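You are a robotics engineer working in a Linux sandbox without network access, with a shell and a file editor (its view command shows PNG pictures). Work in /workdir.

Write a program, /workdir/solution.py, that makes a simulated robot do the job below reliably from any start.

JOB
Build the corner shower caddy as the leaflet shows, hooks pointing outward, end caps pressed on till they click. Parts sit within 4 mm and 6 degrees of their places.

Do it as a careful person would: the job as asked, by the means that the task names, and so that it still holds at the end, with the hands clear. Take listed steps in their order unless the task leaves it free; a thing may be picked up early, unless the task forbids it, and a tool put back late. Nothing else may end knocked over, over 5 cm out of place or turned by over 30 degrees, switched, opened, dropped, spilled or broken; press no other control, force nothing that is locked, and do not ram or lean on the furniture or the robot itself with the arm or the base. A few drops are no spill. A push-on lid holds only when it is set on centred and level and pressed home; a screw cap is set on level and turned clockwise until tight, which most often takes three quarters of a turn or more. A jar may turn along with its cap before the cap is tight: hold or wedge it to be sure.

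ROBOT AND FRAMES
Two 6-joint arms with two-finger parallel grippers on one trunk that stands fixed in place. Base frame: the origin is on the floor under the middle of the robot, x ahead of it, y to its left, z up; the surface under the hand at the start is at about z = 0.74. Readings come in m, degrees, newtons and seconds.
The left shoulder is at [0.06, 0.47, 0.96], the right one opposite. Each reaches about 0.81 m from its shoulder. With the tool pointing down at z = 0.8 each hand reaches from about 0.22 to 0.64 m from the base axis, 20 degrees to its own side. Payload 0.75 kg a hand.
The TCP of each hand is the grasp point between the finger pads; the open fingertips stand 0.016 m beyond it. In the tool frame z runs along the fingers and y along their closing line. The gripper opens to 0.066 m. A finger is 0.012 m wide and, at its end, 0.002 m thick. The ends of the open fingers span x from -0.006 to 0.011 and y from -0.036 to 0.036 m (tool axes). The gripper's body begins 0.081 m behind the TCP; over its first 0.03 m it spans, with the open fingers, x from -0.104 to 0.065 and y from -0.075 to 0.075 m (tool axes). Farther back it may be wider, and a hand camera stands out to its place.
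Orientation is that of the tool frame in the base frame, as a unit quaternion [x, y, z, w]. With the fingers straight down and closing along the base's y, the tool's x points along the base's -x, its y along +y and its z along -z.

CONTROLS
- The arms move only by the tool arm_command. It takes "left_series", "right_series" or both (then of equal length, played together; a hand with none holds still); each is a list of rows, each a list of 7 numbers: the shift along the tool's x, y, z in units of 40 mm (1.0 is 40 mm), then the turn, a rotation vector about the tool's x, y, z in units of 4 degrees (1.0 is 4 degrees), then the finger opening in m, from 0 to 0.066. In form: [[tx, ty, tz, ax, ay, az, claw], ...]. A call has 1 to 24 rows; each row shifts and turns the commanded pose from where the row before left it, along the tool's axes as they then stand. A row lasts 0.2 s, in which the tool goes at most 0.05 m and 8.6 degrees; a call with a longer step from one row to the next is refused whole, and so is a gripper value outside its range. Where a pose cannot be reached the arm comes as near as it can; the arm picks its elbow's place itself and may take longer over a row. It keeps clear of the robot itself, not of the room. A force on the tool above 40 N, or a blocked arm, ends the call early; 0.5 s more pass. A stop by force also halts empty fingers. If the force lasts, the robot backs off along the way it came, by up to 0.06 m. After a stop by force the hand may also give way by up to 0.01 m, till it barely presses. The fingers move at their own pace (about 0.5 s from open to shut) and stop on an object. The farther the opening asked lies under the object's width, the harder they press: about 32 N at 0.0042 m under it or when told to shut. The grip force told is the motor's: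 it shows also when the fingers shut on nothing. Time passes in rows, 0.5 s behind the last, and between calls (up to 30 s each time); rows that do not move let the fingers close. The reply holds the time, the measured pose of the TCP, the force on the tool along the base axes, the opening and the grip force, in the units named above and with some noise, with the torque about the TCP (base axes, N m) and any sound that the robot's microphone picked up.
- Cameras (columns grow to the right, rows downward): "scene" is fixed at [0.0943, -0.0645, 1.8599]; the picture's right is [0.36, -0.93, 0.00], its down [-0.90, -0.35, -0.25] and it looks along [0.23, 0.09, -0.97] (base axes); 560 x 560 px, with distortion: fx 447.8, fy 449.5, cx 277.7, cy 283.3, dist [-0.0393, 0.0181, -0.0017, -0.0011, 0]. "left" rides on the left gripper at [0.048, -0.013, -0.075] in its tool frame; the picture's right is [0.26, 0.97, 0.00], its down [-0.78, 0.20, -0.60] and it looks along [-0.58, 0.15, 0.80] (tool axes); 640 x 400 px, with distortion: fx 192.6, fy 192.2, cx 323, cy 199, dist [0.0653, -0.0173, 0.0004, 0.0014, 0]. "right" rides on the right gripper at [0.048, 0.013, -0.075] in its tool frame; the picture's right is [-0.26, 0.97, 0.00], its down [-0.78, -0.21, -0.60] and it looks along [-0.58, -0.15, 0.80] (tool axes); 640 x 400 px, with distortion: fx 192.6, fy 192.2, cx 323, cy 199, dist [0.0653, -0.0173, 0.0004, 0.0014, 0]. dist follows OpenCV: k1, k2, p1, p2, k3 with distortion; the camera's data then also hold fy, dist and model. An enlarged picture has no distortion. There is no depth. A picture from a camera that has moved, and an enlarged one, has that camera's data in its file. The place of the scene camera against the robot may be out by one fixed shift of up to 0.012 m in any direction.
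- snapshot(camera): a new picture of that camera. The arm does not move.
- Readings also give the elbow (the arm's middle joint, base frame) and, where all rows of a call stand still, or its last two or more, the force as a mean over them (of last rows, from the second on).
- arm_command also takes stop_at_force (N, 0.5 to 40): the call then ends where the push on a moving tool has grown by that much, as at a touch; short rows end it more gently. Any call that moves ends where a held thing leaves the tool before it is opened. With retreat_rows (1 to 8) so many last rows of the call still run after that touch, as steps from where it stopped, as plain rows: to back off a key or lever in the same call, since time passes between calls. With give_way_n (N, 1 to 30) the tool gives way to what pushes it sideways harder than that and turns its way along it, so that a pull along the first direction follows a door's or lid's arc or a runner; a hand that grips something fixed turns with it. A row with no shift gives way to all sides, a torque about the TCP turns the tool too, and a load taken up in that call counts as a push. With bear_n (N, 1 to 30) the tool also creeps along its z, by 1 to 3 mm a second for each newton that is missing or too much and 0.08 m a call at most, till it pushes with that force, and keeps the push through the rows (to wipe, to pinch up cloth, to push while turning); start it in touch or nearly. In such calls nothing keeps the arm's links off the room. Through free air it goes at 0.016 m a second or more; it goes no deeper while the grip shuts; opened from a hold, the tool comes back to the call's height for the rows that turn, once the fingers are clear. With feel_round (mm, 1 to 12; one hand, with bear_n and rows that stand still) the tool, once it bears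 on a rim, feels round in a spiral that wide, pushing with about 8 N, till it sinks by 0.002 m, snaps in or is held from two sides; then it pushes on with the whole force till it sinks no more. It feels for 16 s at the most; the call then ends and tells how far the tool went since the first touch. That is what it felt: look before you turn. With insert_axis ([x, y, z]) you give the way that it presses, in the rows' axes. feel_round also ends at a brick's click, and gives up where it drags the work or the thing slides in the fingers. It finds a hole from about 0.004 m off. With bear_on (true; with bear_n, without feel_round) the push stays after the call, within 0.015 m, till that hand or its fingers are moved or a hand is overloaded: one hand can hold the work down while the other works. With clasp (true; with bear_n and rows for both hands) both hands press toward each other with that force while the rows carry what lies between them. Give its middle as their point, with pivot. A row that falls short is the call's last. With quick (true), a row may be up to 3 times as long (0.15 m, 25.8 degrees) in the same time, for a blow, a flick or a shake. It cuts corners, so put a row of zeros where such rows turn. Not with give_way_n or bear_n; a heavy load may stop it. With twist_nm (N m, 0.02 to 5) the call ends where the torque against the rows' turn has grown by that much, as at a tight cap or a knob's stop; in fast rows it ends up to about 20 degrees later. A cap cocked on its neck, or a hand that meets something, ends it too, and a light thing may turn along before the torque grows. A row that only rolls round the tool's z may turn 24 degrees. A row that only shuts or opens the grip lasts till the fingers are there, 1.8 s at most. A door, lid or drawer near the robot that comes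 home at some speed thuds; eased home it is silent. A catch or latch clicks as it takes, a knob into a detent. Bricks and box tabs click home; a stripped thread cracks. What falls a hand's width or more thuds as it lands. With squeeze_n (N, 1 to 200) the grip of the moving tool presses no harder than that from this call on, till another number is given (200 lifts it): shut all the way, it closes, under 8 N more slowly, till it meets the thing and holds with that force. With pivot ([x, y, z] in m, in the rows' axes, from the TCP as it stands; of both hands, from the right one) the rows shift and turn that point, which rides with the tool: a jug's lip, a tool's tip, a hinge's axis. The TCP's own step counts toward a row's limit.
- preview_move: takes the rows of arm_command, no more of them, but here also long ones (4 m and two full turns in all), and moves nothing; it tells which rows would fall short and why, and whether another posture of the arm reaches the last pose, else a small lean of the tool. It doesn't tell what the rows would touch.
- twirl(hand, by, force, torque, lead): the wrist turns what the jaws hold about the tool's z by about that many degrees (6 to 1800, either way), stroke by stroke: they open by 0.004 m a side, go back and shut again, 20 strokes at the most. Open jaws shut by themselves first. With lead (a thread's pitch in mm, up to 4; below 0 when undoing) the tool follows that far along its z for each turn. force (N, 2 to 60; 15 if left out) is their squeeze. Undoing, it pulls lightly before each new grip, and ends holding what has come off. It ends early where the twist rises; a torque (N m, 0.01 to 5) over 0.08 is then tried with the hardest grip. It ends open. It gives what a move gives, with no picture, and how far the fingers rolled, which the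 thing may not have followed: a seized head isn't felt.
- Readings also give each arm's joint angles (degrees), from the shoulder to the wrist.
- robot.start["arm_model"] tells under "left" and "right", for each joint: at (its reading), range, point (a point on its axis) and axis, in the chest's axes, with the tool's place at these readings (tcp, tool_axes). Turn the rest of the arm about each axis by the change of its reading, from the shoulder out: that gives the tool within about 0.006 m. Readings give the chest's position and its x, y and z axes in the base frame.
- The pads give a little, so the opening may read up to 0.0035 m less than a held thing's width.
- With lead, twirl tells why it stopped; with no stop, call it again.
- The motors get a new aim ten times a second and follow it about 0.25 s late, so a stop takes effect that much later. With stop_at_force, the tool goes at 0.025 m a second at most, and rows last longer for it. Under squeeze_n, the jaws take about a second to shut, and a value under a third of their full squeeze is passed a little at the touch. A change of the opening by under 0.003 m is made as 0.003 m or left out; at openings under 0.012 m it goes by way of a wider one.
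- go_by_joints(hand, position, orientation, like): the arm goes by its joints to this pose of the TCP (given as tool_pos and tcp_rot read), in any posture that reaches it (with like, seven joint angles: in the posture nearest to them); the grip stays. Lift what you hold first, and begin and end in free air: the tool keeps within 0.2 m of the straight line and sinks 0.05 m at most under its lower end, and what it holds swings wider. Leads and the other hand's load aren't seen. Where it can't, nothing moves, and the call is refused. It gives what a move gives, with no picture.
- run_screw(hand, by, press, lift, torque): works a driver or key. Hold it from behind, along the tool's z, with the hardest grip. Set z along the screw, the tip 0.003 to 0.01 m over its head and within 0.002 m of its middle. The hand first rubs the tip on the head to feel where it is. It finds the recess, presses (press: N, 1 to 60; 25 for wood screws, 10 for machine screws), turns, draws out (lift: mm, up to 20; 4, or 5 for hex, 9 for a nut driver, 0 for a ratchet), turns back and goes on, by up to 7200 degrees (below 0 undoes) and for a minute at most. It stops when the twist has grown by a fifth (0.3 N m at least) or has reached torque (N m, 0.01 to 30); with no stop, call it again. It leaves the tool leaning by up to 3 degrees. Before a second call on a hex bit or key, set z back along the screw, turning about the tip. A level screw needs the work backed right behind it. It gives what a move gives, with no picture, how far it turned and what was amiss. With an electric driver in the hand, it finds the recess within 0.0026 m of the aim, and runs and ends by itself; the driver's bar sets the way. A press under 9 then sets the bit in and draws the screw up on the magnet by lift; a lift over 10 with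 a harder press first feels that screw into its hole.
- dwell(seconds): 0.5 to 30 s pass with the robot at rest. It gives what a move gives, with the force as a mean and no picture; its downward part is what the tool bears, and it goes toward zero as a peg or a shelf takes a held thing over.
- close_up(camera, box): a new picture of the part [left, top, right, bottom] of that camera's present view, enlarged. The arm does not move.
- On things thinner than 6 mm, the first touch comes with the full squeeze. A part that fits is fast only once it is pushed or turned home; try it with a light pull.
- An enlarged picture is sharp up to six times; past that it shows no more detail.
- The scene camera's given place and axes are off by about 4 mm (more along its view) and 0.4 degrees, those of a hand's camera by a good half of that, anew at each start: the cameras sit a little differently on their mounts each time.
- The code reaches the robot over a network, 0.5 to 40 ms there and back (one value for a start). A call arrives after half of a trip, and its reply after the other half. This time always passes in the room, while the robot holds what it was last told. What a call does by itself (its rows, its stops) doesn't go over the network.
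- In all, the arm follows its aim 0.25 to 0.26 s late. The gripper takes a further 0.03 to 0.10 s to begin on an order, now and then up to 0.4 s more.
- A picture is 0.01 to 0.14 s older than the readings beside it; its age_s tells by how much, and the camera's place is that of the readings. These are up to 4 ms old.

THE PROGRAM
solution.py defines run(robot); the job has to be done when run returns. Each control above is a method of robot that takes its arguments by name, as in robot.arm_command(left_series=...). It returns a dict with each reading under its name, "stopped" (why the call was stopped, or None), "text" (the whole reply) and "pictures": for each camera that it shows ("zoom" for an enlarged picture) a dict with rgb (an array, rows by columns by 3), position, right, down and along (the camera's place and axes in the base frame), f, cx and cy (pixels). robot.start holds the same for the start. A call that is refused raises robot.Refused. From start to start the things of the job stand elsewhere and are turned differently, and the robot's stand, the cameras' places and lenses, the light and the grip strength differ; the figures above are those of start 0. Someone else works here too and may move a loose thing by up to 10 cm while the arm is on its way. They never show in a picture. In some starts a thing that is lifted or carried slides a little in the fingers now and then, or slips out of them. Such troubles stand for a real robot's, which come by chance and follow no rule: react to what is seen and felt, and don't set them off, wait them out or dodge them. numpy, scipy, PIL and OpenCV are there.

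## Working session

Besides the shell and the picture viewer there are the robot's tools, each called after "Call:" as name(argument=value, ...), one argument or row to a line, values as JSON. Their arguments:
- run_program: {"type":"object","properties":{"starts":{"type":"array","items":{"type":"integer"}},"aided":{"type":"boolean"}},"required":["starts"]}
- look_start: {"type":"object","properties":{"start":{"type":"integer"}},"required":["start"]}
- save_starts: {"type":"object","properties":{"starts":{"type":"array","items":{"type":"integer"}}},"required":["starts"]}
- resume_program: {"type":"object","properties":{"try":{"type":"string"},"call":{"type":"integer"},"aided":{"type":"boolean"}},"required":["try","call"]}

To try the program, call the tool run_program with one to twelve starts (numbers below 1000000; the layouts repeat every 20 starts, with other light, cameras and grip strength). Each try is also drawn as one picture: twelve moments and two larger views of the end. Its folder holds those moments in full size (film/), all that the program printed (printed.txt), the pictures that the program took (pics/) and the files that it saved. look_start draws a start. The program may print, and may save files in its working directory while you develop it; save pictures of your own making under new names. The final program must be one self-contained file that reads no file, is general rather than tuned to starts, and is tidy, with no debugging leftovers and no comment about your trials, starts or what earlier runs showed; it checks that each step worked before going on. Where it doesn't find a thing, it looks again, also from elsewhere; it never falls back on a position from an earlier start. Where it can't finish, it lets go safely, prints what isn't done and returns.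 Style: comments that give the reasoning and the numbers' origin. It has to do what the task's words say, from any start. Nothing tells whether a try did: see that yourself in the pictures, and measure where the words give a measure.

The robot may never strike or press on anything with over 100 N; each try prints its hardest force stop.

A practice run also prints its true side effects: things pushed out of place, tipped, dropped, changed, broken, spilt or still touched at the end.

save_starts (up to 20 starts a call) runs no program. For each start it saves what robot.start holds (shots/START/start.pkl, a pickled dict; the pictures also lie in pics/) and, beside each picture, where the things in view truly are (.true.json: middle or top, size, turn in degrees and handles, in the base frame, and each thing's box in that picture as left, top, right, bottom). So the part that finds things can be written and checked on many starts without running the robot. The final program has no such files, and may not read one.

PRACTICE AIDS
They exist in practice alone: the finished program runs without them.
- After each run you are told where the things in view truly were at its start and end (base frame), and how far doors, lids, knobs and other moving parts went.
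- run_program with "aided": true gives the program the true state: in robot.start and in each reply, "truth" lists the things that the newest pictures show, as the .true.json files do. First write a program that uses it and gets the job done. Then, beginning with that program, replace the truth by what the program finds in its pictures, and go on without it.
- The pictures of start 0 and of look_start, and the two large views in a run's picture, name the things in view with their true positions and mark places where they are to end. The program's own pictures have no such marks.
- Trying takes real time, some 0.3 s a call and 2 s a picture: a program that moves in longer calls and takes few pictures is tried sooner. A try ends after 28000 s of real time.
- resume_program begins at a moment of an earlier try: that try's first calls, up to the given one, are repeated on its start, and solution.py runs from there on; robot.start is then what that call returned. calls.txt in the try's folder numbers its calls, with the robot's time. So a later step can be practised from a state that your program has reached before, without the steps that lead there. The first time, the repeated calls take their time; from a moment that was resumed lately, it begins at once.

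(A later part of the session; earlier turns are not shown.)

```bash
cd /workdir && sed -n 1,360p dev/s6_task.py
```

```text
# ---------------------------------------------------------------------------
# Handling: ways to hold each part, and picking it up and setting it down
# ---------------------------------------------------------------------------

# A held part may slide and swivel along the pads, but hardly across them.
IN_GRIP = np.array([2.5 * MM, 0.6 * MM, 2.5 * MM, 2 * DEG, 5 * DEG, 2 * DEG])


class Hold:
    """A way to hold a part: the tool's pose on it, how wide it is there, and how far to open on the way."""

    def __init__(self, pinch, width, opening, cost, makeshift=False):
        self.tool, self.width, self.opening = pinch @ inv(PINCH), width, opening
        self.cost, self.makeshift = cost, makeshift
        self.text = ((pinch[:3, 3] / MM).round(), round(180 - tilt_of(pinch)), width)  #D


def pinch_at(x, y, tips, heading, tilt):
    """The fingers close level, over (x, y) of a part, and their tips come down to the given height on it.
    A tilt gives reach and lets the camera see under the part."""
    return aimed(np.array([x, y, tips + 6 * np.cos(tilt * DEG) + 7 * abs(np.sin(tilt * DEG))]) * MM, heading, tilt)


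def holds(thing):
    """The holds from above, by which a thing can be set in its place."""
    name, found = thing.name, []

    def add(x, y, tips, heading, width, opening, best_tilt, cost=0.0, tilts=range(-20, 61, 10)):
        found.extend(Hold(pinch_at(x, y, tips, heading, tilt), width, opening, cost + ((tilt - best_tilt) / 20) ** 2)
                     for tilt in tilts)

    if name in ("base", "hook shelf", "soap shelf"):
        # By a straight wall, 80 mm from the corner, where that passes nearest to the tray's centre
        # of mass. A base that stands far off can also be taken nearer to its front.
        for side in (1, -1):
            wall = shift(0, TRAY_CORNER) @ turn("z", 45 * side) @ shift(-side * TRAY_WALL / 2)
            for along in (80, 125) if name == "base" else (80,):
                x, y, _ = apply(wall, [0, -along * MM, 0]) / MM
                tips = TRAY_FLOOR + 2 + (BASE_FEET if name == "base" else 0)
                add(x, y, tips, 90 + 45 * side, TRAY_WALL, 18, 20, (along - 80) / 15)
    elif name.endswith("leg"):
        add(0, 0, thing.height - SPIGOT - 32, 0, 20, 36, 30, tilts=range(10, 61, 10))
    elif name == "end cap":
        add(0, 0, 14, 0, 22, 36, 25)
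    elif name == "hook":
        # By the upper part of its head, well clear of the post on which it stands.
        add(0, -5, 3.5, 90, 14, 28, 10, tilts=range(-30, 61, 10))
        for side in (1, -1):
            add(0, -5, 3.5, 90 - 90 * side, 22, 36, 10, tilts=range(0, 41, 10))
    elif name == "brush pot":
        add(0, 0, 45, 0, 51, WIDE_OPEN, 25)
    elif name == "drain grid":
        # By the ends of a fin. The farther off the middle, the more room is left beside the pot.
        for fin in (4.7, 14.2, 23.6):
            add(-fin, 0, 16.5, 0, 46, 58, 25, fin / 10)
        add(-14.2, 0, 18.5, 0, 46, 58, 25, 6)  # high enough to lift it out of its pan again
    elif name == "soap":
        for back in (0, 8, 16):
            add(-back, 0, 3.5, 0, 40, 54, 25, back / 10)
    else:
        add(0, 0, 9, 0, 56, WIDE_OPEN, 20)
    return found


def makeshift_holds(thing):
    """Holds for a thing that has toppled. They leave its top free, for the other hand to take it by."""
    # Where the pinch is, the fingers' heading, and how wide the thing is there.
    grips = {"long leg": [(0, 0, 45, 0, 20)], "short leg": [(0, 0, 22, 0, 20)], "end cap": [(0, 0, 5.5, 0, 20)],
             "brush pot": [(0, 0, 18, 0, 47)], "drain grid": [(-25, 0, 5, 0, 46)],
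             # By the sides of its shank, heel or toe, or else across its crook.
             "hook": [(0, y, z, heading, 10) for y, z in ((-13.5, -21), (-14.5, -30), (-30, -29)) for heading in (90, -90)]
             + [(x, -22.4, -27, heading, 22.5) for x, heading in ((-3, 0), (3, 180))]}
    return [Hold(aimed(np.array([x, y, z]) * MM, heading, tilt) @ turn("z", roll), width, min(width + 12, WIDE_OPEN),
                 ((tilt - 80) / 25) ** 2, makeshift=True)
            for x, y, z, heading, width in grips.get(thing.name, []) for tilt in range(70, 151, 10) for roll in (0, 180)]


def pushes(thing):
    """Ways to press on a cap, its round top between the fingertips, or on a shelf beside its highest post."""
    if thing.name == "end cap":
        return [Hold(pinch_at(-9 * np.sin(tilt * DEG), 0, thing.height - 1 - tilt / 10, 0, tilt), 3, 8, (tilt / 10) ** 2)
                for tilt in range(0, 41, 5)]
    post = np.array(max(POSTS, key=lambda post: thing.T[2, :2] @ post))
    return [Hold(pinch_at(*(post - 30 * unit(post)), TRAY_FLOOR + 2, heading, tilt), 0, 0, (tilt / 20) ** 2)
            for heading in range(0, 360, 30) for tilt in range(0, 41, 10)]


def overlap(thing, T):
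    """How far (mm) the fingertips of a tool at T reach down beside a thing."""
    return max(0.0, apply(thing.T, thing.cloud)[:, 2].max() - apply(T, finger_cloud(0))[:, 2].min()) / MM


class Place:
    """Where one of some like things belongs: on what fills another place, or else on the table.
    The thing enters its seat by depth (mm), and is let go by drop (mm) above it."""

    def __init__(self, things, on, local, depth=0.0, drop=0.0):
        self.things, self.on, self.local, self.depth, self.drop = things, on, local, depth, drop
        self.thing, self.done = None, False

    @property
    def T(self):
        if not self.on:
            return self.local
        # What was dropped into its seat has play there. Half of that is made up for.
        support = self.on.thing.T
        play = (self.on.T - support)[:3, 3] * [1, 1, 0] * bool(self.on.drop)
        return pose(play / 2) @ support @ self.local

    def take(self, thing, done):
        self.thing, self.done = thing, done

    def holds_well(self, thing):
        """Well within the job's 4 mm and 6 degrees. A shelf that leans is cocked; a hook leans by 4 degrees of itself."""
        return np.all(deviation(thing, thing.T, self.T) < [2.5, 3, 2 if "shelf" in thing.name else 5.3, 5])


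class Handler:
    def __init__(self, bench):
        self.bench = bench
        self.setbacks = 0  # mishaps since the job last got on

    @staticmethod
    def effort(arm, T, opening, obstacles, height=45.0):
        """How awkward it is to come down on T from a height (mm): tight, near a joint's limit,
        or bearing on the soft forearm roll."""
        # A plan keeps a little in hand, since a thing never sits in the fingers quite as planned.
        spare = 3 if arm.held else 0
        if abs(T[2, 1]) > 0.45:
            return np.inf  # the fingers have to close about level
        ease = min(arm.ease(T), arm.ease(lifted(T, height)) + 6) + spare
        if ease < 1:
            return np.inf
        q = arm.joints_for(T)
        gap = arm.clearance(q, opening) - 4
        for over in (lifted(T, up) for up in (0, 25, 55, 90)):
            gap = min(gap, room(obstacles, apply(over, finger_cloud(opening))),
                      room(obstacles, apply(over, HAND_CLOUD)) - 3)
        return np.inf if gap + spare / 3 < 1.8 else 12 / gap + 15 / (ease + 3) + (q[3] / 90) ** 2 + (q[5] / 120) ** 2

    def best_turn(self, arm, thing, T, tool, opening, obstacles):
        height = max(45, (apply(T, thing.cloud)[:, 2].max() - (T @ tool @ PINCH)[2, 3]) / MM + 30)
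        return min(((self.effort(arm, T @ turned @ tool, opening, obstacles, height), turned)
                    for turned in thing.likenesses), key=lambda option: option[0])

    def choose(self, thing, start, goal, arms, options=None, beside=()):
        """The best arm, hold and turn for taking a thing from one pose, with these clouds beside it, to another.
        After mishaps, chance has a say, so that the same thing is not tried over and over."""
        obstacles, own = self.bench.obstacles(thing), cKDTree(thing.cloud)
        at_start = self.bench.obstacles(thing, beside) if beside else obstacles
        least, best = np.inf, None
        for hold in sorted(options or holds(thing), key=lambda hold: hold.cost):
            if own.query(apply(hold.tool, HAND_CLOUD))[0].min() < 7 * MM:
                continue
            for arm in arms:
                cost, turned = self.best_turn(arm, thing, start, hold.tool, hold.opening, at_start)
                cost += hold.cost + 2 * max(0, self.setbacks - 1) * self.bench.estimate.random.random()
                if cost < least:
                    cost += self.best_turn(arm, thing, goal, hold.tool, hold.width + 5, obstacles)[0]
                if cost < least:
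                    least, best = cost, (arm, hold, turned)
        best and dev.note(' choose', thing.name, least, best and (best[0].side, best[1].text))  #D
        return best

    def stand_by(self, arm, point):
        """Keep out of the other hand's way, looking at its work from the side."""
        heading = arm.bearing(point) - 27 * np.sign(arm.shoulder[1])
        T = aimed(point + 0.02 * UP, heading, 48) @ shift(-10, 0, -300)
        if length(T[:3, 3] - arm.hand.T[:3, 3]) > 0.04:
            self.bench.travel(arm, T, opening=0)

    def approach(self, thing, arm, hold, turned):
        """Look closely at a thing from just above it, and bring the open fingers to it. Returns their goal."""
        bench, was = self.bench, thing.T
        T = was @ turned @ hold.tool
        bench.travel(arm, lifted(T, overlap(thing, T) + 22), hold.opening)
        for doubt in (spread(1.5, 0.2, 0.2, 1.5), spread(5, 2, 3, 4)):
            thing.loosen(doubt)
            views = bench.inspect(thing, [arm])
            dev.look(bench, views, thing, 'pick')  #D
            if bench.agreement(views, [thing]) > (0.56 if thing in bench.trays else 0.62):
                break
        else:
            moved_with_holder = thing.parent in bench.holders and bench.agreement(views, bench.group(thing.parent)) < 0.4
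            if thing is not bench.other(arm).held:
                bench.lose(thing.parent if moved_with_holder else thing)
            raise Mishap(f"the {thing.name} is not where it was")
        if length(thing.T[:3, 3] - was[:3, 3]) > 0.02:
            raise Mishap(f"the {thing.name} has moved")
        T = thing.T @ turned @ hold.tool
        arm.settle(lifted(T, overlap(thing, T) + 6), PINCH[:3, 3], 1.2)
        for height in np.linspace(overlap(thing, T) + 6, 0, 2 + int(overlap(thing, T) / 16))[1:]:
            arm.slide(lifted(T, height))
            if arm.miss(T, PINCH[:3, 3])[2] > height + 4.5:
                raise Mishap(f"the fingers met something on their way to the {thing.name}")
        return T

    def pick(self, thing, arm, hold, turned):
        T = self.approach(thing, arm, hold, turned)
        dev.note('  at grasp', arm.miss(T, PINCH[:3, 3]))  #D
        thing.seats = [(thing.parent, thing.T)]
        arm.set_fingers(0)
        dev.note('  width', arm.width, hold.width, arm.miss(T, PINCH[:3, 3]), arm.reply[arm.side + '_gripper_force'])  #D
        if not max(1.0, hold.width - 5) < arm.width < hold.width + 0.8:
            arm.set_fingers(hold.opening)
            raise Mishap(f"the fingers missed the {thing.name}")
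        # The pads centre the thing and turn it square to them; along them it stays as it was.
        slip = to_vector(inv(arm.hand.T @ PINCH) @ T @ PINCH) * [1, 0, 1, 0, 1, 0]
        arm.grip.put(arm.hand, arm.hand.T @ PINCH @ from_vector(slip), IN_GRIP)
        thing.put(arm.grip, arm.grip.T @ inv(turned @ hold.tool @ PINCH), np.zeros(6))
        arm.held, arm.hold = thing, hold

    def hand_over(self, giver, goal):
        """Hold out upright what was picked up lying, for the other hand to take it from above."""
        bench, thing, taker = self.bench, giver.held, self.bench.other(giver)
        obstacles, side = bench.obstacles(), np.sign(taker.shoulder[1])
        dev.note('HAND OVER', thing.name)  #D

        def cost(T):
            sunk = lifted(T, -25)  # the arm sags
            if room(obstacles, apply(sunk, thing.cloud)) < 10:
                return np.inf
            return self.effort(giver, giver.tool_for(sunk), giver.width, obstacles) + 5 * T[2, 3]

        def plan_for(T):
            return self.choose(thing, T, goal, [taker], beside=bench.bulk(giver, giver.tool_for(T)))

        offers = sorted((pose((0.42, side * y, z)) @ turn("z", yaw) for y in (0.03, 0.12)
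                         for z in np.arange(0.88, 1.13, 0.04) for yaw in range(0, 360, 15)), key=cost)
        offer = next((T for T in offers[:20] if cost(T) < np.inf and plan_for(T)), None)
        if offer is not None:
            dev.note('  offer', offer[:3, 3], cost(offer), giver.joints_for(giver.tool_for(offer)))  #D
            self.stand_by(taker, offer[:3, 3])
            bench.travel(giver, giver.tool_for(offer))
            giver.settle(giver.tool_for(offer), giver.load_point, 3)
            giver.grip.loosen(IN_GRIP)
            giver.hand.loosen(np.r_[0 * LASTING, 4 * PASSING])  # little is known about such postures
            views = bench.inspect(thing, bench.arms)
            dev.look(bench, views, thing, 'offer')  #D
        plan = offer is not None and bench.agreement(views, [thing]) > 0.5 and plan_for(thing.T)
        if not plan:
            raise Mishap(f"the {thing.name} cannot be handed over")
        self.pick(thing, *plan)
        giver.held = None
        giver.set_fingers(giver.hold.opening)
        giver.slide(giver.hand.T @ shift(z=-50))

    def let_go(self, arm, on=None):
        """Open as wide as there is room, and draw the fingers up clear of the thing."""
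        thing, arm.held = arm.held, None
        thing.put(on, thing.T, spread(2, 2, 2, 3))
        arm.relax()
        obstacles = self.bench.obstacles(without=thing)
        spare = [more for more in (10, 13, 16) if room(obstacles, apply(arm.hand.T, finger_cloud(arm.width + more))) > 2]
        arm.set_fingers(arm.width + max(spare, default=7))
        arm.slide(lifted(arm.hand.T, overlap(thing, arm.hand.T) + 20))

    @staticmethod
    def lower(arm, T, point, start, end):
        """Lower a point of the tool between two heights over its place at T, till something bears it.
        The joints give, so a few millimetres of lag are a few newtons. Returns the height reached."""
        height = reached = start
        while height > end:
            entered = height < start - 5
            step = min(5.5 if entered else 3, height - end)
            arm.follow([arm.joints_for(lifted(T, height - share * step)) for share in (0.7, 1)])
            height -= step
            reached = arm.miss(T, point)[2]
            dev.note('    lower', height, arm.miss(T, point), arm.reply[arm.side + '_wrist_force'])  #D
            if reached - height > (4 if entered else 2.8):
                break
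        return reached

    def coax(self, arm, T, place):
        """Let a hook down into its socket. The shelf tips under a third of a newton there, far less than
        the arm can feel. So the wrist goes round in small circles, which find the hole and keep the pin
        from binding, and the shelf is watched. Returns whether the hook went in."""
        bench, hook, shelf = self.bench, arm.held, place.on.thing
        angles = np.linspace(0, 4 * np.pi, 13)
        circles = np.pad(np.c_[np.cos(angles), np.sin(angles)], ((0, 1), (3, 1)))
        height, sag = HOOK_PIN + 2, 1.5  # circling also frees the arm's own joints, and lets it sink
        for goal in (10, 5, 1, 0):
            for radius in (0.25, 0.5):  # degrees: 1 and 2 mm at the fingertips
                heights = np.interp(np.arange(len(circles)), [0, 9], [height, goal + sag])
                arm.follow([arm.joints_for(lifted(T, up)) for up in heights] + radius * circles)
                height = heights[-1]
                shelf.loosen(spread(0.3, 1.5, 2.5, 0.3))
                arm.grip.loosen(IN_GRIP / 3)
                views = bench.inspect(shelf, bench.arms, others=[hook])
                sag = np.clip(height - arm.miss(T, arm.load_point)[2], 0, 5)
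                dev.look(bench, views, shelf, 'coax')  #D
                dev.note('    coax', goal, radius, arm.miss(T, arm.load_point), tilt_of(shelf.T), deviation(hook, hook.T, place.T))  #D
                if np.all(deviation(hook, hook.T, place.T)[:2] < [2, 1.2]):
                    return True
                if tilt_of(shelf.T) < 1.3 and bench.agreement(views, [shelf]) > 0.6:
                    break
            else:
                return False
        return deviation(hook, hook.T, place.T)[1] < 3

    def insert(self, arm, T, place):
        if arm.held in self.bench.hooks and place.on:
            return self.coax(arm, T, place)
        # A cap stops 2 mm short, on its catch.
        return self.lower(arm, T, arm.load_point, place.depth + 3, place.drop or -2) < place.drop + 3.5

    def deliver(self, arm, place):
        """Carry the held thing over its place, line it up by eye and lower it into its seat."""
        bench, thing = self.bench, arm.held
        cost, turned = self.best_turn(arm, thing, lifted(place.T, place.drop), inv(thing.T) @ arm.hand.T,
                                      arm.width + 4, bench.obstacles())
        if cost == np.inf:
            raise Mishap(f"the {thing.name} lies awkwardly in the fingers")
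        # A hook hangs down farther than its pin, and has to be lined up before it passes the socket.
        hanging = max(place.depth, (place.T[2, 3] - apply(place.T, thing.cloud)[:, 2].min()) / MM)
        thing.seats[1:] = [(place.on and place.on.thing, place.T @ turned)]
        bench.travel(arm, arm.tool_for(lifted(place.T @ turned, hanging + 20)))
        arm.grip.loosen(IN_GRIP)
        caddy, height, blind = bench.group(bench.base) if place.on else [], hanging + 3, 0
        for attempt in range(8):
            seat = apply(place.T, thing.cloud[thing.cloud[:, 2] < 0.01])
            views = bench.inspect(thing, bench.arms if caddy else [arm], seat, caddy)
            dev.look(bench, views, thing, 'hover')  #D
            if caddy and min(bench.agreement(views, [thing]), bench.agreement(views, caddy)) < 0.5:
                # Either the thing has slid in the fingers, or the caddy has been pushed.
                blind += 1
                if blind > 2:
                    break
                arm.grip.loosen(2.5 * blind * IN_GRIP)
                bench.base.loosen(blind * spread(4, 0, 0, 2))
                continue
            over = lifted(place.T @ turned, height)
            off = deviation(thing, thing.T, over)
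            if arm.ease(arm.tool_for(lifted(over, 14))) < -6:
                raise Mishap(f"the {thing.name} has turned too far in the fingers")
            dev.note('  hover', off, 'grip', to_vector(inv(PINCH) @ arm.grip.anchor @ arm.grip.offset) / spread(1, 1, 1, 1), 'width', arm.width)  #D
            if np.any(off > [0.9, 2, 1, 0.7]):
                arm.settle(arm.tool_for(over), arm.load_point, 0.8 if caddy else 3, fresh=not attempt)
            height = place.depth + 3
            if not caddy or np.all(off < [2, 3, 2, 1.5]):
                if self.insert(arm, arm.tool_for(place.T @ turned), place):
                    return
                arm.settle(arm.tool_for(over), arm.load_point, fresh=False)
            arm.grip.loosen(IN_GRIP / 2)
        raise Mishap(f"the {thing.name} does not go in")

    def press(self, arm, forces):
        """Push straight down, harder and harder, till a snap is heard. Each joint is aimed as far
        beyond its place as it will give under that force; what still strays sideways is taken back."""
        start, stray = arm.hand.T, np.zeros(3)
        give = arm.jacobian(arm.q)[:3].T @ (start[:3, :3].T @ -UP) / STIFFNESS / DEG
        for force in forces:
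            if arm.snaps or length(arm.miss(start, PINCH[:3, 3])) > 8:
                break
            try:
                arm.follow([arm.joints_for(shift(*-stray) @ start) + force * give] * 2)
            except Mishap:
                break  # the robot's own force limit; the fingers have to open before the hand rises
```

```bash
cd /workdir && sed -n 361,800p dev/s6_task.py
```

```text
            stray[:2] += 0.7 * arm.miss(start, PINCH[:3, 3])[:2]
            dev.note('    press', force, arm.miss(start, PINCH[:3, 3]), arm.reply[arm.side + '_wrist_force'])  #D


# ---------------------------------------------------------------------------
# The job, in the order of the leaflet
# ---------------------------------------------------------------------------

class Fitter(Handler):
    def __init__(self, bench):
        super().__init__(bench)
        self.site = Place([bench.base], None, None)
        long_legs = [Place(bench.long_legs, self.site, shift(*post, PAD_TOP), PEG_TOP - PAD_TOP) for post in POSTS]
        hook_shelf = Place([bench.hook_shelf], self.site, shift(z=PAD_TOP + LONG_LEG), SPIGOT)
        short_legs = [Place(bench.short_legs, leg, shift(z=LONG_LEG + BUSH_TOP), SPIGOT - BUSH_TOP) for leg in long_legs]
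        soap_shelf = Place([bench.soap_shelf], self.site, lifted(hook_shelf.local, BUSH_TOP + SHORT_LEG), SPIGOT)
        soap_pan = Place([bench.soap_pan], soap_shelf, shift(0, SOAP_SEAT_Y, TRAY_FLOOR), 6)
        # The fingers do not fit between the grid and its pan, so they stop at the pan's rim.
        grid = Place([bench.grid], soap_pan, shift(z=GRID_SEAT), 16, drop=1.5)
        self.places = [
            Place([bench.drip_pan], self.site, shift(0, DRIP_SEAT_Y, BASE_FEET + TRAY_FLOOR), 6),
            *long_legs,
            hook_shelf,
            *(Place(bench.hooks, hook_shelf, socket, HOOK_PIN) for socket in SOCKETS),
            *short_legs,
            soap_shelf,
            *(Place(bench.caps, leg, shift(z=SHORT_LEG + BUSH_TOP), SPIGOT - BUSH_TOP) for leg in short_legs),
            soap_pan,
            Place([bench.pot], soap_shelf, shift(0, POT_SEAT_Y, TRAY_FLOOR), 6),
            grid,
            Place([bench.soap], grid, shift(z=GRID_HEIGHT), 1, drop=0.5)]  # pressed down, it would skid

    def choose_site(self):
        """Where to build: midway between the arms and as near as the table and the large things allow."""
        bench, base = self.bench, self.bench.base
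        front = min(apply(thing.T, thing.cloud)[:, 0].min() for thing in bench.things)
        staying = [*bench.holders, bench.hook_shelf, bench.soap_shelf]
        obstacles = cKDTree(np.concatenate([apply(thing.T, thing.cloud) for thing in staying]))

        def cost(T):
            gaps = [obstacles.query(apply(between(base.T, T, k / 4), base.cloud[::8]), distance_upper_bound=0.04)[0].min()
                    for k in range(1, 5)]
            return T[0, 3] + 1.3 * abs(T[1, 3]) + 10 * (max(0, 0.032 - gaps[-1]) + max(0, 0.02 - min(gaps)))

        nearest = max(0.39, front + 0.09)
        self.site.local = min((pose((nearest + x, y, TABLE_Z)) @ turn("z", -90) for x in np.arange(0, 0.07, 0.01)
                               for y in np.arange(-0.06, 0.061, 0.01)), key=cost)
        dev.note('site', self.site.T[:3, 3] * 1000, cost(self.site.T))  #D

    def in_the_way(self):
        """The cells in which the middle of a small part would hinder the base, or be hard to get at later."""
        base = self.bench.base
        there = apply(self.site.T, base.cloud)
        return footprint(there, 100) | footprint(np.r_[there, apply(base.T, base.cloud)], 60)

    def spots(self, thing, arm, rest):
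        """Poses on the free table for a thing that rests this way, the handiest for this arm first."""
        table = cv2.morphologyEx(self.bench.table.astype(np.uint8), cv2.MORPH_CLOSE, np.ones((5, 5)))
        taken = cv2.erode(table, np.ones((7, 7)), borderValue=0) == 0  # 12 mm from the edge
        for other in self.bench.standing():
            if other is not thing:
                taken |= footprint(apply(other.T, other.cloud), 8 + other.height / 4)
        found, forbidden = [], self.in_the_way()
        for yaw in range(0, 360 if tilt_of(rest) > 1 else thing.period or 1, 30):
            # The fingers need 20 mm on each long side.
            shape = stencil(apply(turn("z", yaw) @ rest, np.r_[thing.cloud + [0, 0.02, 0], thing.cloud - [0, 0.02, 0]]))
            free = (cv2.dilate(taken.astype(np.uint8), shape) == 0) & ~forbidden
            for point in PLAN[::2, ::2][free[::2, ::2]]:
                # At half reach and askew to the arm, a thing can be taken with the hand at any tilt.
                cost = (length(point - thing.T[:3, 3]) + 2 * abs(length((point - arm.shoulder)[:2]) - 0.4)
                        + abs(abs(wrap(yaw - arm.bearing(point), 180)) - 55) / 400)
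                found.append((cost, point, yaw))
        chosen = []
        for _, point, yaw in sorted(found, key=lambda spot: spot[0]):
            if len(chosen) < 10 and all(length(point - p) > 0.04 or abs(yaw - y) > 50 for p, y in chosen):
                chosen.append((point, yaw))
        return [pose(point) @ turn("z", yaw) @ rest for point, yaw in chosen]

    def set_down(self, arm, T):
        thing = arm.held
        self.deliver(arm, Place([thing], None, T, 1))
        self.let_go(arm)
        thing.put(None, T, spread(3, 0.2, 0.1, 4))

    def put_aside(self, thing, goal):
        """Stand a thing on a free spot from which it can later be taken to its goal."""
        bench = self.bench
        dev.note('ASIDE', thing.name)  #D
        for arm in sorted(bench.arms, key=lambda arm: length(arm.shoulder - thing.T[:3, 3])):
            for T in self.spots(thing, arm, thing.rests()[0]) if self.choose(thing, thing.T, thing.T, [arm]) else ():
                plan = self.choose(thing, thing.T, T, [arm])
                if plan and (goal is None or self.choose(thing, T, goal, bench.arms)):
                    dev.note('  spot', T[:3, 3], yaw_of(T), T[2, :3], goal is None)  #D
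                    bench.retire(bench.other(arm))
                    self.pick(thing, *plan)
                    return self.set_down(arm, T)
        if thing.fallen:
            bench.lose(thing)  # it may not lie as it seemed to
        raise Mishap(f"there is no way to take the {thing.name} where it has to go")

    def unload(self, arm):
        """Set down what the hand holds, wherever and however that can be done."""
        thing, obstacles = arm.held, self.bench.obstacles()
        self.bench.retire(self.bench.other(arm))
        for rest in thing.rests():
            for T in self.spots(thing, arm, rest):
                if self.best_turn(arm, thing, T, inv(thing.T) @ arm.hand.T, arm.width + 4, obstacles)[0] < np.inf:
                    return self.set_down(arm, T)
        raise Mishap(f"there is no room to set the {thing.name} down")

    def draw_base(self):
        """The arms cannot work on the base where it stands. It is too heavy to lift by its rim, so the
        small parts are cleared away and it is slid along the table, as far as one hold allows."""
        bench, base = self.bench, self.bench.base
        for thing in (bench.pot, bench.soap, bench.grid, bench.soap_pan, bench.drip_pan):
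            if (self.in_the_way() & footprint(thing.T[None, :3, 3], 0)).any():
                return self.put_aside(thing, None)
        dev.note('BASE')  #D
        for share in (1, 0.7, 0.4):
            goal = between(base.T, self.site.T, share)
            plan = self.choose(base, base.T, goal, bench.arms)
            if plan:
                break
        else:
            raise Mishap("there is no way to hold the base")
        arm = plan[0]
        self.stand_by(bench.other(arm), self.site.T[:3, 3])
        self.pick(base, *plan)
        T = arm.tool_for(goal)
        T[2, 3] = arm.hand.T[2, 3]
        arm.slide(T, 10)
        for _ in range(2):
            arm.follow(np.linspace(arm.wish, arm.wish + 0.8 * (arm.joints_for(T) - arm.q), 4)[1:])
        self.let_go(arm)
        base.put(None, flat(base.T), spread(6, 0.2, 0.1, 4))
        self.check_base()
        dev.note('  CHECK base', deviation(base, base.T, self.site.T))  #D

    def check_base(self):
        """See where the base has got to, with all that stands on it. Returns the views."""
        bench, base = self.bench, self.bench.base
        caddy = bench.group(base)
        views = bench.inspect(base, bench.arms, np.concatenate([apply(thing.T, thing.cloud) for thing in caddy]), caddy)
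        dev.look(bench, views, base, 'check')  #D
        if max(bench.agreement(views, caddy), bench.agreement(views, [base])) < 0.5:
            if len(caddy) == 1:
                bench.lose(base)
            raise Mishap("the base is not where it should be")
        if np.all(deviation(base, base.T, self.site.T) < [15, 3, 3, 6]):
            self.site.take(base, True)
        return views

    def fit(self, place):
        """Fetch a thing for this place, and set it in."""
        bench = self.bench
        dev.note('FIT', place.things[0].name)  #D
        arm, goal = next((arm for arm in bench.arms if arm.held), None), lifted(place.T, place.drop)
        if not arm:
            loose = [thing for thing in place.things if all(thing is not other.thing for other in self.places)]
            thing = min(loose, key=lambda thing: (not thing.fallen, length(thing.T[:3, 3] - place.T[:3, 3])))
            if place.holds_well(thing):  # it has slipped out right into its place
                self.watch()
                place.take(thing, thing not in bench.caps)
                return self.check(place)
            plan = self.choose(thing, thing.T, goal, bench.arms)
            if not plan and tilt_of(thing.T) > 30:
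                plan = self.choose(thing, thing.T, thing.T, bench.arms, makeshift_holds(thing))
            if not plan:
                self.setbacks += 1
                return self.put_aside(thing, goal)
            arm = plan[0]
            if self.from_the_middle()[0] is not arm:
                self.stand_by(bench.other(arm), place.T[:3, 3])
            self.pick(thing, *plan)
            arm.slide(lifted(arm.hand.T, 25), 6)
        if arm.hold.makeshift:
            return self.hand_over(arm, goal)
        thing, arm.snaps = arm.held, 0
        self.stand_by(bench.other(arm), place.T[:3, 3])
        self.deliver(arm, place)
        if thing in bench.caps:
            self.press(arm, range(6, 23, 4))  # at more than that, the pads slide down the cap
        place.take(thing, arm.snaps > 0 or thing not in bench.caps)
        self.let_go(arm, place.on.thing)
        if thing in bench.hooks:
            self.check(place.on)
        self.check(place)

    def press_home(self, place):
        """Press from above on a cap that has not yet clicked, or on a shelf that has cocked on its posts."""
        bench, thing = self.bench, place.thing
        dev.note('PRESS HOME', thing.name)  #D
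        plan = self.choose(thing, thing.T, thing.T, bench.arms, pushes(thing))
        if not plan:
            raise Mishap(f"there is no way to press on the {thing.name}")
        arm, hold, _ = plan
        self.stand_by(bench.other(arm), place.T[:3, 3])
        arm.snaps = 0
        self.approach(thing, *plan)
        if thing in bench.caps:
            self.press(arm, range(8, 41, 4))
        else:
            T = place.T @ hold.tool
            self.lower(arm, T, PINCH[:3, 3], arm.miss(T, PINCH[:3, 3])[2], -5)
        arm.relax()
        arm.slide(lifted(arm.hand.T, overlap(thing, arm.hand.T) + 20))
        self.check(place)
        place.done = arm.snaps > 0 or thing not in bench.caps
        if not place.done:
            raise Mishap("an end cap does not click")

    def check(self, place):
        """See that a thing sits right."""
        bench, thing = self.bench, place.thing
        seated = min((place.T @ turned for turned in thing.likenesses), key=lambda T: abs(yaw_of(inv(T) @ thing.T)))
        bench.base.loosen(spread(1, 0, 0, 0.5))
        for doubt in (spread(1, 2, 1.5, 2), spread(4, 8, 6, 6)):
            thing.put(place.on.thing, seated, doubt)
            views = bench.inspect(thing, bench.arms, others=bench.group(bench.base))
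            dev.look(bench, views, thing, 'check')  #D
            if bench.agreement(views, [thing]) > 0.58:
                break
        else:
            bench.lose(thing)
        off = deviation(thing, thing.T, place.T)
        dev.note('  CHECK', thing.name, off)  #D
        if not (thing.known and place.holds_well(thing)):
            # A shelf that has only cocked is first pressed home. All else is fitted afresh.
            if not (place.done and thing.known and thing in bench.trays and off[0] < 8):
                place.thing = None
            place.done = False
            raise Mishap(f"the {thing.name} does not sit right")

    def from_the_middle(self):
        """Both arms, the one nearer to the caddy first."""
        return sorted(self.bench.arms, key=lambda arm: length(arm.hand.T[:2, 3] - self.bench.base.T[:2, 3]))

    def watch(self):
        """Turn both hands' cameras on the caddy."""
        middle = np.mean([thing.T[:3, 3] for thing in self.bench.group(self.bench.base)], 0)
        for arm in self.from_the_middle():
            self.stand_by(arm, middle + 0.03 * UP)

    def review(self):
        """Look the caddy over from both sides, and look closer at what seems to have left its place."""
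        bench = self.bench
        dev.note('REVIEW')  #D
        self.watch()
        bench.base.loosen(spread(3, 0, 0, 1.5) * (1 + self.setbacks) ** 1.5)
        views = self.check_base()
        # The shelves come first, as they carry or hide most of the rest.
        for place in sorted(self.places, key=lambda place: place.thing not in bench.trays):
            if place.done and place.thing.rides_on(bench.base) and place.on.done:
                share, count = bench.support(views, [place.thing])
                dev.note('   review', place.thing.name, share, count)  #D
                if count[0] > 30 and share[0] < 0.5:
                    self.check(place)

    def recover(self):
        """After a mishap: back off, see what the hands still hold, and find what has gone astray."""
        bench = self.bench
        for arm in sorted(bench.arms, key=lambda arm: -arm.hand.T[2, 3]):
            if arm.held and arm.width < EMPTY:
                bench.lose(arm.held)
                arm.held = None
            elif arm.held is bench.base:
                self.let_go(arm)
                bench.lose(bench.base)
            arm.slide(lifted(arm.hand.T, 30 * (arm.hand.T[2, 3] < 1.17)))
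            # A thing that is due gets a second go as it is held, before it is gripped afresh.
            if arm.held and not (self.site.thing and arm.held in self.due().things and self.setbacks % 3):
                self.unload(arm)
        bench.seek()
        if self.site.thing and not any(arm.held for arm in bench.arms):
            self.review()

    def due(self):
        return next((place for place in self.places if not place.done), None)

    def step(self):
        """Do the next thing that is to be done. Returns whether that was the last."""
        place = self.due()
        dev.snap(self.bench, 'step', self)  #D
        if self.site.local is None:
            self.bench.survey()
            self.choose_site()
        elif not self.site.thing:
            self.draw_base()
        elif not place:
            self.review()
        elif place.thing:
            self.press_home(place)
        else:
            self.fit(place)
        return not place

    def build(self):
        """Work on till the job is done, or till eight mishaps in a row have not let it get on."""
        upset, most = False, 0
        while self.setbacks < 8:
            try:
                if upset:
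                    self.recover()
                    upset = False
                if self.step():
                    return
            except Mishap as mishap:
                print("Mishap:", mishap)
                dev.note('MISHAP', mishap)  #D
                self.setbacks += 2 if upset and self.bench.missing() else 1
                upset = True
                dev.snap(self.bench, 'mishap', self)  #D
            done = sum(place.done for place in [self.site, *self.places])
            if done > most:
                most, self.setbacks = done, 0

    def leave(self):
        """Set down whatever is still held, take the hands clear, and say how things stand."""
        for arm in sorted(self.bench.arms, key=lambda arm: not arm.held):
            try:
                if arm.held is self.bench.base:
                    self.let_go(arm)
                elif arm.held and arm.width > EMPTY:
                    self.unload(arm)
                arm.held = None
                self.bench.retire(arm)
            except Mishap as mishap:
                print("Mishap:", mishap)
        undone = [place.things[0].name for place in self.places if not place.done]
        print("Not done: " + ", ".join(undone) if undone else "The caddy is built.")


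def run(robot):
    fitter = Fitter(Bench(robot))
    fitter.build()
    fitter.leave()
```

```bash
cd /workdir && cat dev/s3_vision.py
```

```text
# ---------------------------------------------------------------------------
# Vision: the edges of the known shapes are fitted to the edges in the pictures
# ---------------------------------------------------------------------------

# Colours are compared as differences of logarithms, which takes out a camera's gain and
# cast. The rows give brightness and two hues; hue counts double, as shadows leave it alone.
OPPONENT = np.array([[0.33, 0.34, 0.33], [0.8, -0.8, 0.0], [0.45, 0.45, -0.9]], np.float32)
DARK_FLOOR = 22.0  # grey levels added before the logarithm, so that grain in the dark stays small
NEAREST = 0.008    # m in front of a lens


def tone(rgb):
    return np.log(np.asarray(rgb, np.float32) + DARK_FLOOR) @ OPPONENT.T


class Body:
    """Something with a pose. It rides on a parent (None: the room) near an anchor; how far
    it is off that anchor is a set of unknowns in the estimate."""

    def __init__(self, estimate, solids=(), parent=None, unknowns=6):
        self.estimate, self.solids, self.parent = estimate, solids, parent
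        self.anchor, self.basis = np.eye(4), np.eye(6, unknowns)
        self.slot = estimate.enrol(self, unknowns)

    @property
    def offset(self):
        return from_vector(self.basis @ self.estimate.state[self.slot])

    @property
    def T(self):
        return (np.eye(4) if self.parent is None else self.parent.T) @ self.anchor @ self.offset

    @property
    def doubt(self):
        return self.basis @ self.estimate.cov[self.slot, self.slot] @ self.basis.T

    def rides_on(self, other):
        return self is other or (self.parent is not None and self.parent.rides_on(other))

    def put(self, parent, T, sigma):
        """Forget all about this body but that it rides on this parent and is now near T."""
        self.parent, self.anchor = parent, T if parent is None else inv(parent.T) @ T
        self.fade(0.0, sigma)

    def fade(self, keep, sigma):
        """Keep this share of each unknown, and fill the rest with fresh doubt."""
        keep = np.broadcast_to(keep, len(sigma))
        self.estimate.state[self.slot] *= keep
        self.estimate.cov[self.slot] *= keep[:, None]
        self.estimate.cov[:, self.slot] *= keep
        self.loosen(sigma * np.sqrt(1 - keep ** 2))

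    def loosen(self, sigma):
        self.estimate.cov[self.slot, self.slot] += np.diag(sigma ** 2 + 1e-12)


class View:
    """A picture as a pinhole camera would have taken it. It holds good till that camera moves."""

    def __init__(self, picture, camera):
        self.camera = camera
        self.f = float(picture["f"])
        self.centre = np.array([picture["cx"], picture["cy"]], float)
        self.rgb = np.ascontiguousarray(picture["rgb"], np.uint8)
        self.size = np.array(self.rgb.shape[1::-1])
        self.valid = np.ones(self.rgb.shape[:2], bool)
        if picture.get("dist") is not None:
            ideal = np.array([[self.f, 0, self.centre[0]], [0, self.f, self.centre[1]], [0, 0, 1]])
            real = ideal.copy()
            real[1, 1] = picture.get("fy", self.f)
            x, y = cv2.initUndistortRectifyMap(real, np.asarray(picture["dist"], float), None, ideal,
                                               tuple(map(int, self.size)), cv2.CV_32FC1)
            self.rgb = cv2.remap(self.rgb, x, y, cv2.INTER_CUBIC, borderMode=cv2.BORDER_REPLICATE)
            self.valid = (x > 1) & (y > 1) & (x < self.size[0] - 2) & (y < self.size[1] - 2)
        self.cache = {}

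    @property
    def T(self):
        return self.camera.T

    def pixels(self, points):
        """Pixels of points given in the camera's axes."""
        return points[..., :2] / np.maximum(points[..., 2:], 1e-4) * self.f + self.centre

    def inside(self, pixels):
        ok = np.all((pixels > 2) & (pixels < self.size - 3), -1)
        index = np.where(ok[..., None], pixels, 0).astype(int)
        return ok & self.valid[index[..., 1], index[..., 0]]

    def slopes(self, blur):
        """The blurred picture, its tone gradients along x and y, and their level in plain areas."""
        if blur not in self.cache:
            soft = cv2.GaussianBlur(self.rgb.astype(np.float32), (0, 0), blur)
            tones = tone(soft)
            gx = cv2.Sobel(tones, -1, 1, 0, scale=1 / 8)
            gy = cv2.Sobel(tones, -1, 0, 1, scale=1 / 8)
            grain = float(np.median(length(gx[::5, ::5])))
            self.cache[blur] = soft, gx, gy, max(3.5 * grain, 0.014 / blur)
        return self.cache[blur]


def cast(view, bodies, pixels):
    """Depth and expected tone of what lies behind each pixel, and whether that tone is certain."""
    rays = np.c_[(pixels - view.centre) / view.f, np.ones(len(pixels))]
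    depth = np.full(len(rays), np.inf)
    colour = np.tile(np.array(TABLE_COLOUR, float), (len(rays), 1))
    certain = np.ones(len(rays), bool)
    to_camera = inv(view.T)
    for body in bodies:
        T = to_camera @ body.T
        eye = inv(T)[:3, 3]
        for solid in body.solids:
            corners = apply(T, solid.vertices)
            if corners[:, 2].max() < NEAREST:
                continue
            chosen = np.arange(len(rays))
            if corners[:, 2].min() > 1e-3:
                box = view.pixels(corners)
                chosen = np.flatnonzero(np.all((pixels > box.min(0)) & (pixels < box.max(0)), 1))
            height = solid.normals @ eye - solid.offsets
            front = np.flatnonzero(height > 1e-9)
            if not len(chosen) or not len(front):
                continue
            # A ray meets a quad if it passes on the inner side of all four of its edges.
            quads = corners[solid.quads[front]]
            sides = np.cross(np.roll(quads, -1, 1), quads).astype(np.float32)
            some = rays[chosen].astype(np.float32)
            hit = some @ sides[:, 0].T >= 0
            for k in (1, 2, 3):
                hit &= some @ sides[:, k].T >= 0
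            ray, face = np.nonzero(hit)
            ray, face = chosen[ray], front[face]
            slant = np.sum((solid.normals[face] @ T[:3, :3].T) * rays[ray], 1)
            distance = height[face] / np.maximum(-slant, 1e-9)
            order = np.argsort(-distance)
            order = order[(distance[order] < depth[ray[order]]) & (distance[order] > NEAREST)]
            ray, face = ray[order], face[order]
            depth[ray] = distance[order]
            # The light comes from above: upright faces are about 0.6 as bright as level ones.
            light = 0.6 + 0.4 * np.clip(solid.normals[face] @ body.T[2, :3], -0.3, 1)
            colour[ray] = light[:, None] * solid.colour
            certain[ray] = solid.colour is not STEEL
    return depth, tone(colour), certain


class Lines:
    """Points on the edges of the wanted bodies that a view should show, with the step in tone
    expected across each. The other bodies only hide them or form their background."""

    def __init__(self, view, wanted, others=(), spacing=5.0, probe=1.2):
        to_camera = inv(view.T)
        found = [(np.zeros(0, int), np.zeros((0, 3)), np.zeros((0, 3)), np.zeros((0, 2)), np.zeros((0, 2), int))]
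        for index, body in enumerate(wanted):
            T = to_camera @ body.T
            eye = inv(T)[:3, 3]
            for number, solid in enumerate(body.solids):
                front = solid.normals @ eye - solid.offsets > 1e-9
                one, two = front[solid.edge_faces.T]
                chosen = np.flatnonzero(((one != two) | (solid.crease & one))[solid.point_edge])
                points = apply(T, solid.points[chosen])
                keep = (points[:, 2] > NEAREST) & view.inside(view.pixels(points))
                if not keep.any():
                    continue
                chosen, points = chosen[keep], points[keep]
                along = view.pixels(points + solid.steps[chosen] @ T[:3, :3].T) - view.pixels(points)
                keep = np.diff(np.floor(np.cumsum(length(along)) / spacing + 0.5), prepend=0) > 0
                found.append((np.full(keep.sum(), index), solid.points[chosen[keep]], points[keep], along[keep],
                              np.c_[np.full(keep.sum(), number), chosen[keep]]))
        owner, local, points, along, source = map(np.concatenate, zip(*found))
        pixels, normal = view.pixels(points), unit(along[:, ::-1] * [1, -1])
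        reach = np.maximum(probe, 0.5 * MM * view.f / points[:, 2:]) * normal
        everything = [*wanted, *(body for body in others if body not in wanted)]
        depth, tones, certain = cast(view, everything, np.r_[pixels, pixels + reach, pixels - reach])
        n = len(pixels)
        step = tones[n:2 * n] - tones[2 * n:]
        # Where two solids merge without a step or a gap there is no line to see.
        gap = np.abs(np.minimum(depth[n:2 * n], 9) - np.minimum(depth[2 * n:], 9)) > 4 * MM
        keep = (depth[:n] > points[:, 2] - 1.2 * MM) & (gap | (length(step) > 0.03))
        self.view, self.wanted = view, list(wanted)
        self.owner, self.local, self.points, self.source = owner[keep], local[keep], points[keep], source[keep]
        self.pixels, self.normal = pixels[keep], normal[keep]
        # A shadow can turn a step in brightness round, so where the hue changes too, that is what counts.
        # Black has no hue to go by.
        bright = np.minimum(tones[n:2 * n, 0], tones[2 * n:, 0])[keep] > tone(BLACK)[0] + 0.05
        step, certain = step[keep], (certain[n:2 * n] & certain[2 * n:])[keep]
        coloured = certain & bright & (length(step[:, 1:]) > 0.22)
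        self.emphasis = np.where(coloured[:, None], [0.25, 1, 1], 1).astype(np.float32)
        self.step, self.signed = unit(step * self.emphasis), certain & (length(step) > 0.2)

    @property
    def scale(self):
        """Pixels to the millimetre."""
        return MM * self.view.f / np.median(self.points[:, 2])

    def strength(self, gradient, grain):
        """0 to 1: how much tone gradients (points by trials by 3) look like the expected edges."""
        gradient = gradient * self.emphasis[:, None]
        size = length(gradient) + 1e-9
        agree = np.einsum("ptc,pc->pt", gradient, self.step) / size
        trust = np.where(self.signed[:, None], np.clip(0.35 + 0.75 * agree, 0.06, 1), 0.6)
        return trust * size ** 2 / (size ** 2 + grain ** 2)

    def measure(self, reach):
        """Look this many pixels to both sides of each point and keep the four best edges."""
        stride = max(1.0, reach / 12)
        soft, _, _, grain = self.view.slopes(0.8 if stride < 1.5 else 1.5)
        half = int(np.ceil(reach / stride)) + 2
        offsets = np.arange(-half, half + 1) * stride
        where = self.pixels[:, None] + offsets[:, None] * self.normal[:, None]
        sideways = self.normal[:, None, ::-1] * [1.5, -1.5]
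        profile = sum(cv2.remap(soft, (where + k * sideways).astype(np.float32), None, cv2.INTER_LINEAR,
                                borderMode=cv2.BORDER_REPLICATE) for k in (-1, 0, 1)) / 3
        tones = tone(profile)
        strength = self.strength((tones[:, 2:] - tones[:, :-2]) / (2 * stride), 0.75 * grain)
        # Peaks are placed on the plain grey levels; logarithms would pull them to the dark side.
        rise = length(profile[:, 2:] - profile[:, :-2])
        before, at, after = rise[:, :-2], rise[:, 1:-1], rise[:, 2:]
        strength = strength[:, 1:-1] * ((at >= before) & (at > after))
        place = offsets[2:-2] + stride * 0.5 * (after - before) / np.maximum(2 * at - before - after, 1e-6)
        best = np.argsort(-strength, 1)[:, :4]
        self.weights = np.take_along_axis(strength, best, 1)
        self.places = np.clip(np.take_along_axis(place, best, 1), -2 * reach, 2 * reach)

    def motion(self, estimate):
        """How each point moves in the picture with each unknown: points by 2 by unknowns."""
        x, y, z = self.points.T
        camera, one = self.view.T, np.ones(len(z))
        pull = np.stack([np.c_[one, 0 * one, -x / z], np.c_[0 * one, one, -y / z]], 1) @ camera[:3, :3].T
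        pull *= self.view.f / z[:, None, None]
        J = np.zeros((len(z), 2, len(estimate.state)))
        for body in estimate.bodies:
            sign = np.array([int(seen.rides_on(body)) for seen in self.wanted]) - self.view.camera.rides_on(body)
            some = np.flatnonzero(sign[self.owner])
            if len(some):
                T = body.T
                force = (pull[some] * sign[self.owner[some], None, None]) @ T[:3, :3]
                lever = apply(inv(T) @ camera, self.points[some])[:, None]
                J[some, :, body.slot] = np.concatenate([force @ body.offset[:3, :3].T,
                                                        np.cross(lever, force)], -1) @ body.basis
        return J

    def score(self, where, blur):
        """Summed edge strength for each of many trial places of the points (points by trials by 2)."""
        _, gx, gy, grain = self.view.slopes(blur)
        gradient = sum(cv2.remap(g, where.astype(np.float32), None, cv2.INTER_NEAREST) * n[:, None, None]
                       for g, n in zip((gx, gy), self.normal.T.astype(np.float32))) * self.emphasis[:, None]
        # An edge of the wrong sense counts against a trial, so that clutter scores nothing on the whole.
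        power = np.einsum("ptc,ptc->pt", gradient, gradient) + 1e-12
        agree = np.einsum("ptc,pc->pt", gradient, self.step.astype(np.float32)) / np.sqrt(power)
        return np.sum(np.where(self.signed[:, None], agree * agree * agree, 0.25) * power / (power + 6 * grain ** 2), 0)

    def support(self):
        """For each wanted body: how many of its points lie on an edge, and how many it has."""
        if not len(self.points):
            return np.zeros((2, len(self.wanted)))
        self.measure(5)
        near = np.abs(self.places) < 1.2 + 0.25 * MM * self.view.f / self.points[:, 2:]
        worth = np.where(self.signed, 1.0, 0.4)
        found = np.any(near & (self.weights > 0.25), 1)
        return np.array([np.bincount(self.owner, w, len(self.wanted)) for w in (worth * found, worth)])


class Estimate:
    """One Kalman filter for the unknowns of all bodies. A sight is (view, wanted bodies, other bodies)."""

    def __init__(self):
        self.bodies, self.state, self.cov = [], np.zeros(0), np.zeros((0, 0))
        self.random = np.random.default_rng(0)

    def enrol(self, body, unknowns):
        self.bodies.append(body)
        self.state, self.cov = np.pad(self.state, (0, unknowns)), np.pad(self.cov, (0, unknowns))
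        return slice(len(self.state) - unknowns, len(self.state))

    def save(self):
        return self.state.copy(), self.cov.copy(), [(body.parent, body.anchor) for body in self.bodies]

    def restore(self, saved):
        self.state, self.cov = saved[0].copy(), saved[1].copy()
        for body, (parent, anchor) in zip(self.bodies, saved[2]):
            body.parent, body.anchor = parent, anchor

    def pin(self, sight, within):
        """Take it that the bodies show within so many millimetres of where the view now has them.
        Whatever error the hand may have, they then share it."""
        lines = Lines(*sight, spacing=8.0)
        if len(lines.points):
            J = lines.motion(self).mean(0) / lines.scale
            gain = self.cov @ J.T
            self.cov -= gain @ np.linalg.solve(J @ gain + within ** 2 * np.eye(2), gain.T)

    def search(self, sights, boldness, farthest):
        """Of many random states that the doubt allows, the one that puts most points on edges.
        They move the lines by up to about the farthest distance (mm). This brings a fit into reach."""
        lines = [Lines(*sight, spacing=8.0, probe=2.5) for sight in sights]
        lines = [line for line in lines if len(line.points)]
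        if not lines:
            return self.state
        values, axes = np.linalg.eigh(self.cov)
        root = axes * np.sqrt(np.maximum(values, 0))
        motions = [line.motion(self) @ root for line in lines]
        # Only the few ways of moving that show most in the pictures are worth trying.
        together = np.concatenate(motions).reshape(-1, len(values))
        effects, ways = (part[..., -6:] for part in np.linalg.eigh(2 * together.T @ together / len(together)))
        effects = np.sqrt(np.maximum(effects, 1e-6))[:, None]
        best, stray = np.zeros((6, 1)), min(boldness * effects.max(), farthest * lines[0].scale)
        for trials in (1500, 600, 300, 300):
            draws = np.repeat(best, trials // best.shape[1], 1)
            draws[:, 1:] += np.minimum(stray / effects, boldness * 0.7) * self.random.standard_normal((6, trials - 1))
            blur = 1.5 if stray < 6 else 2.5 if stray < 18 else 4.5
            scores = -0.1 * np.sum(draws ** 2, 0)
            for line, motion in zip(lines, motions):
                scores += line.score(line.pixels[:, None] + (motion @ ways @ draws).transpose(0, 2, 1), blur)
            best, stray = draws[:, np.argsort(-scores)[:6]], stray / (3 if stray > 12 else 2)
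        return self.state + root @ ways @ best[:, 0]

    def fit(self, sights, reaches, guess=None):
        """Update the estimate so that the edges match, beginning at a guess of the state if there is one.
        Each round looks less far (mm) round the edges."""
        start, update = self.state, None
        self.state = start if guess is None else guess
        for reach in reaches:
            lines = [line for line in (Lines(*sight) for sight in sights) if len(line.points)]
            if not lines:
                break
            spans = [max(3.0, reach * line.scale) for line in lines]
            for line, span in zip(lines, spans):
                line.measure(span)
            spans = np.repeat(spans, [len(line.points) for line in lines])
            places = np.concatenate([line.places for line in lines])
            weights = np.concatenate([line.weights for line in lines])
            # The shapes are good to about 0.15 mm, which counts in enlarged pictures.
            slack = np.concatenate([0.15 * MM * line.view.f / line.points[:, 2] for line in lines])
            J = np.concatenate([np.einsum("pc,pcu->pu", line.normal, line.motion(self)) for line in lines])
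            seen = np.flatnonzero(J.any(0))
            J, prior = J[:, seen], np.linalg.inv(self.cov[np.ix_(seen, seen)])
            step = (self.state - start)[seen]
            places = places + (J @ step)[:, None]
            for narrowing in np.geomspace(2, 6, 12):
                # Each point is drawn to the edges near it, the nearer and the more alike the harder.
                variance = (np.maximum(spans / narrowing, 0.6) ** 2 + slack ** 2)[:, None]
                share = weights * np.exp(-0.5 * (places - (J @ step)[:, None]) ** 2 / variance)
                share /= share.sum(1, keepdims=True) + 0.15
                # Neighbouring points err alike, so about six of them count as one.
                share /= 6 * variance
                H = prior + J.T @ (J * share.sum(1, keepdims=True))
                step = np.linalg.solve(H, J.T @ np.sum(share * places, 1))
            gain = self.cov[:, seen] @ prior
            self.state = start + gain @ step
            update = gain @ (self.cov[np.ix_(seen, seen)] - np.linalg.inv(H)) @ gain.T
        if update is not None:
            self.cov -= (update + update.T) / 2
```

```bash
cd /workdir && cat build.py && cat dev/patch.py && python3 build.py && (OMP_NUM_THREADS=1 timeout 400 python3 dev/mock.py 29 2>&1 | tail -15) & (sleep 3; cd /workdir; OMP_NUM_THREADS=1 timeout 400 python3 dev/mock.py 31 2>&1 | tail -8); wait
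```

```text
import sys;sys.path.insert(0,'/workdir/dev')
import harness
text=harness.source()
if sys.argv[1:]==['final']:
    text=''.join(l for l in text.splitlines(True) if not l.rstrip().endswith('#D'))
    assert 'dev.' not in text
    compile(text,'solution.py','exec');open('/workdir/solution.py','w').write(text)
else:
    compile(text,'x','exec');open('/workdir/dev/frozen.py','w').write(text);open('/workdir/solution.py','w').write(open('/workdir/dev/wrapper.py').read())
PLANS={20:[('long leg','topple'),('end cap','topple')],
21:[('short leg','topple'),('brush pot','topple')],
22:[('hook','topple'),('end cap','topple')],
23:[('hook','pick'),('short leg','topple'),('soap shelf','insert')],
26:[('hook','pick'),('hook','pick'),('drain grid','pick')]}
todo=list(PLANS.get(START,[]));_deliver,_travel,_press,_insert=Handler.deliver,Bench.travel,Handler.press,Handler.insert
def drop(arm,when):
    if arm.held and (arm.held.name,when) in todo and getattr(arm,'delivering',0):
        todo.remove((arm.held.name,when));dev.note('DROPPING',arm.held.name,when)
        h=arm.held;arm.held=None;arm.set_fingers(arm.width+7);arm.set_fingers(arm.opening)
        if h.name.endswith('leg') or h.name=='brush pot' or when!='pick': arm.slide(lifted(arm.hand.T,50))
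        arm.held=h;arm.set_fingers(0)
def deliver(self,arm,place):
    arm.delivering=bool(place.on)
    try:
        t=arm.held
        if place.on and (t.name,'topple') in todo:
            for T in self.spots(t,arm,t.rests()[-1]):
                T=aimed(np.r_[T[:2,3],.85],arm.bearing(T[:3,3]),0)
                T=lifted(T,15-(apply(T@inv(arm.hand.T)@t.T,t.cloud)[:,2].min()-.74)*1e3)
                if self.effort(arm,T,40,self.bench.obstacles())<np.inf: break
            _travel(self.bench,arm,T);drop(arm,'topple')
        return _deliver(self,arm,place)
    finally: arm.delivering=False
def travel(self,arm,*a,**k):
    drop(arm,'pick');_travel(self,arm,*a,**k);drop(arm,'hover')
def insert(self,arm,T,place):
    drop(arm,'insert');return _insert(self,arm,T,place)
def press(self,arm,forces):
    if arm.held and ('cap','weak') in todo: dev.note('DROPPING weak press');return
    _press(self,arm,forces)
Handler.deliver,Bench.travel,Handler.press,Handler.insert=deliver,travel,press,insert
29 [] The caddy is built. calls 408 aside 4 room 19.39 t 66
31 [] The caddy is built. calls 415 aside 5 room 19.03 t 69
```

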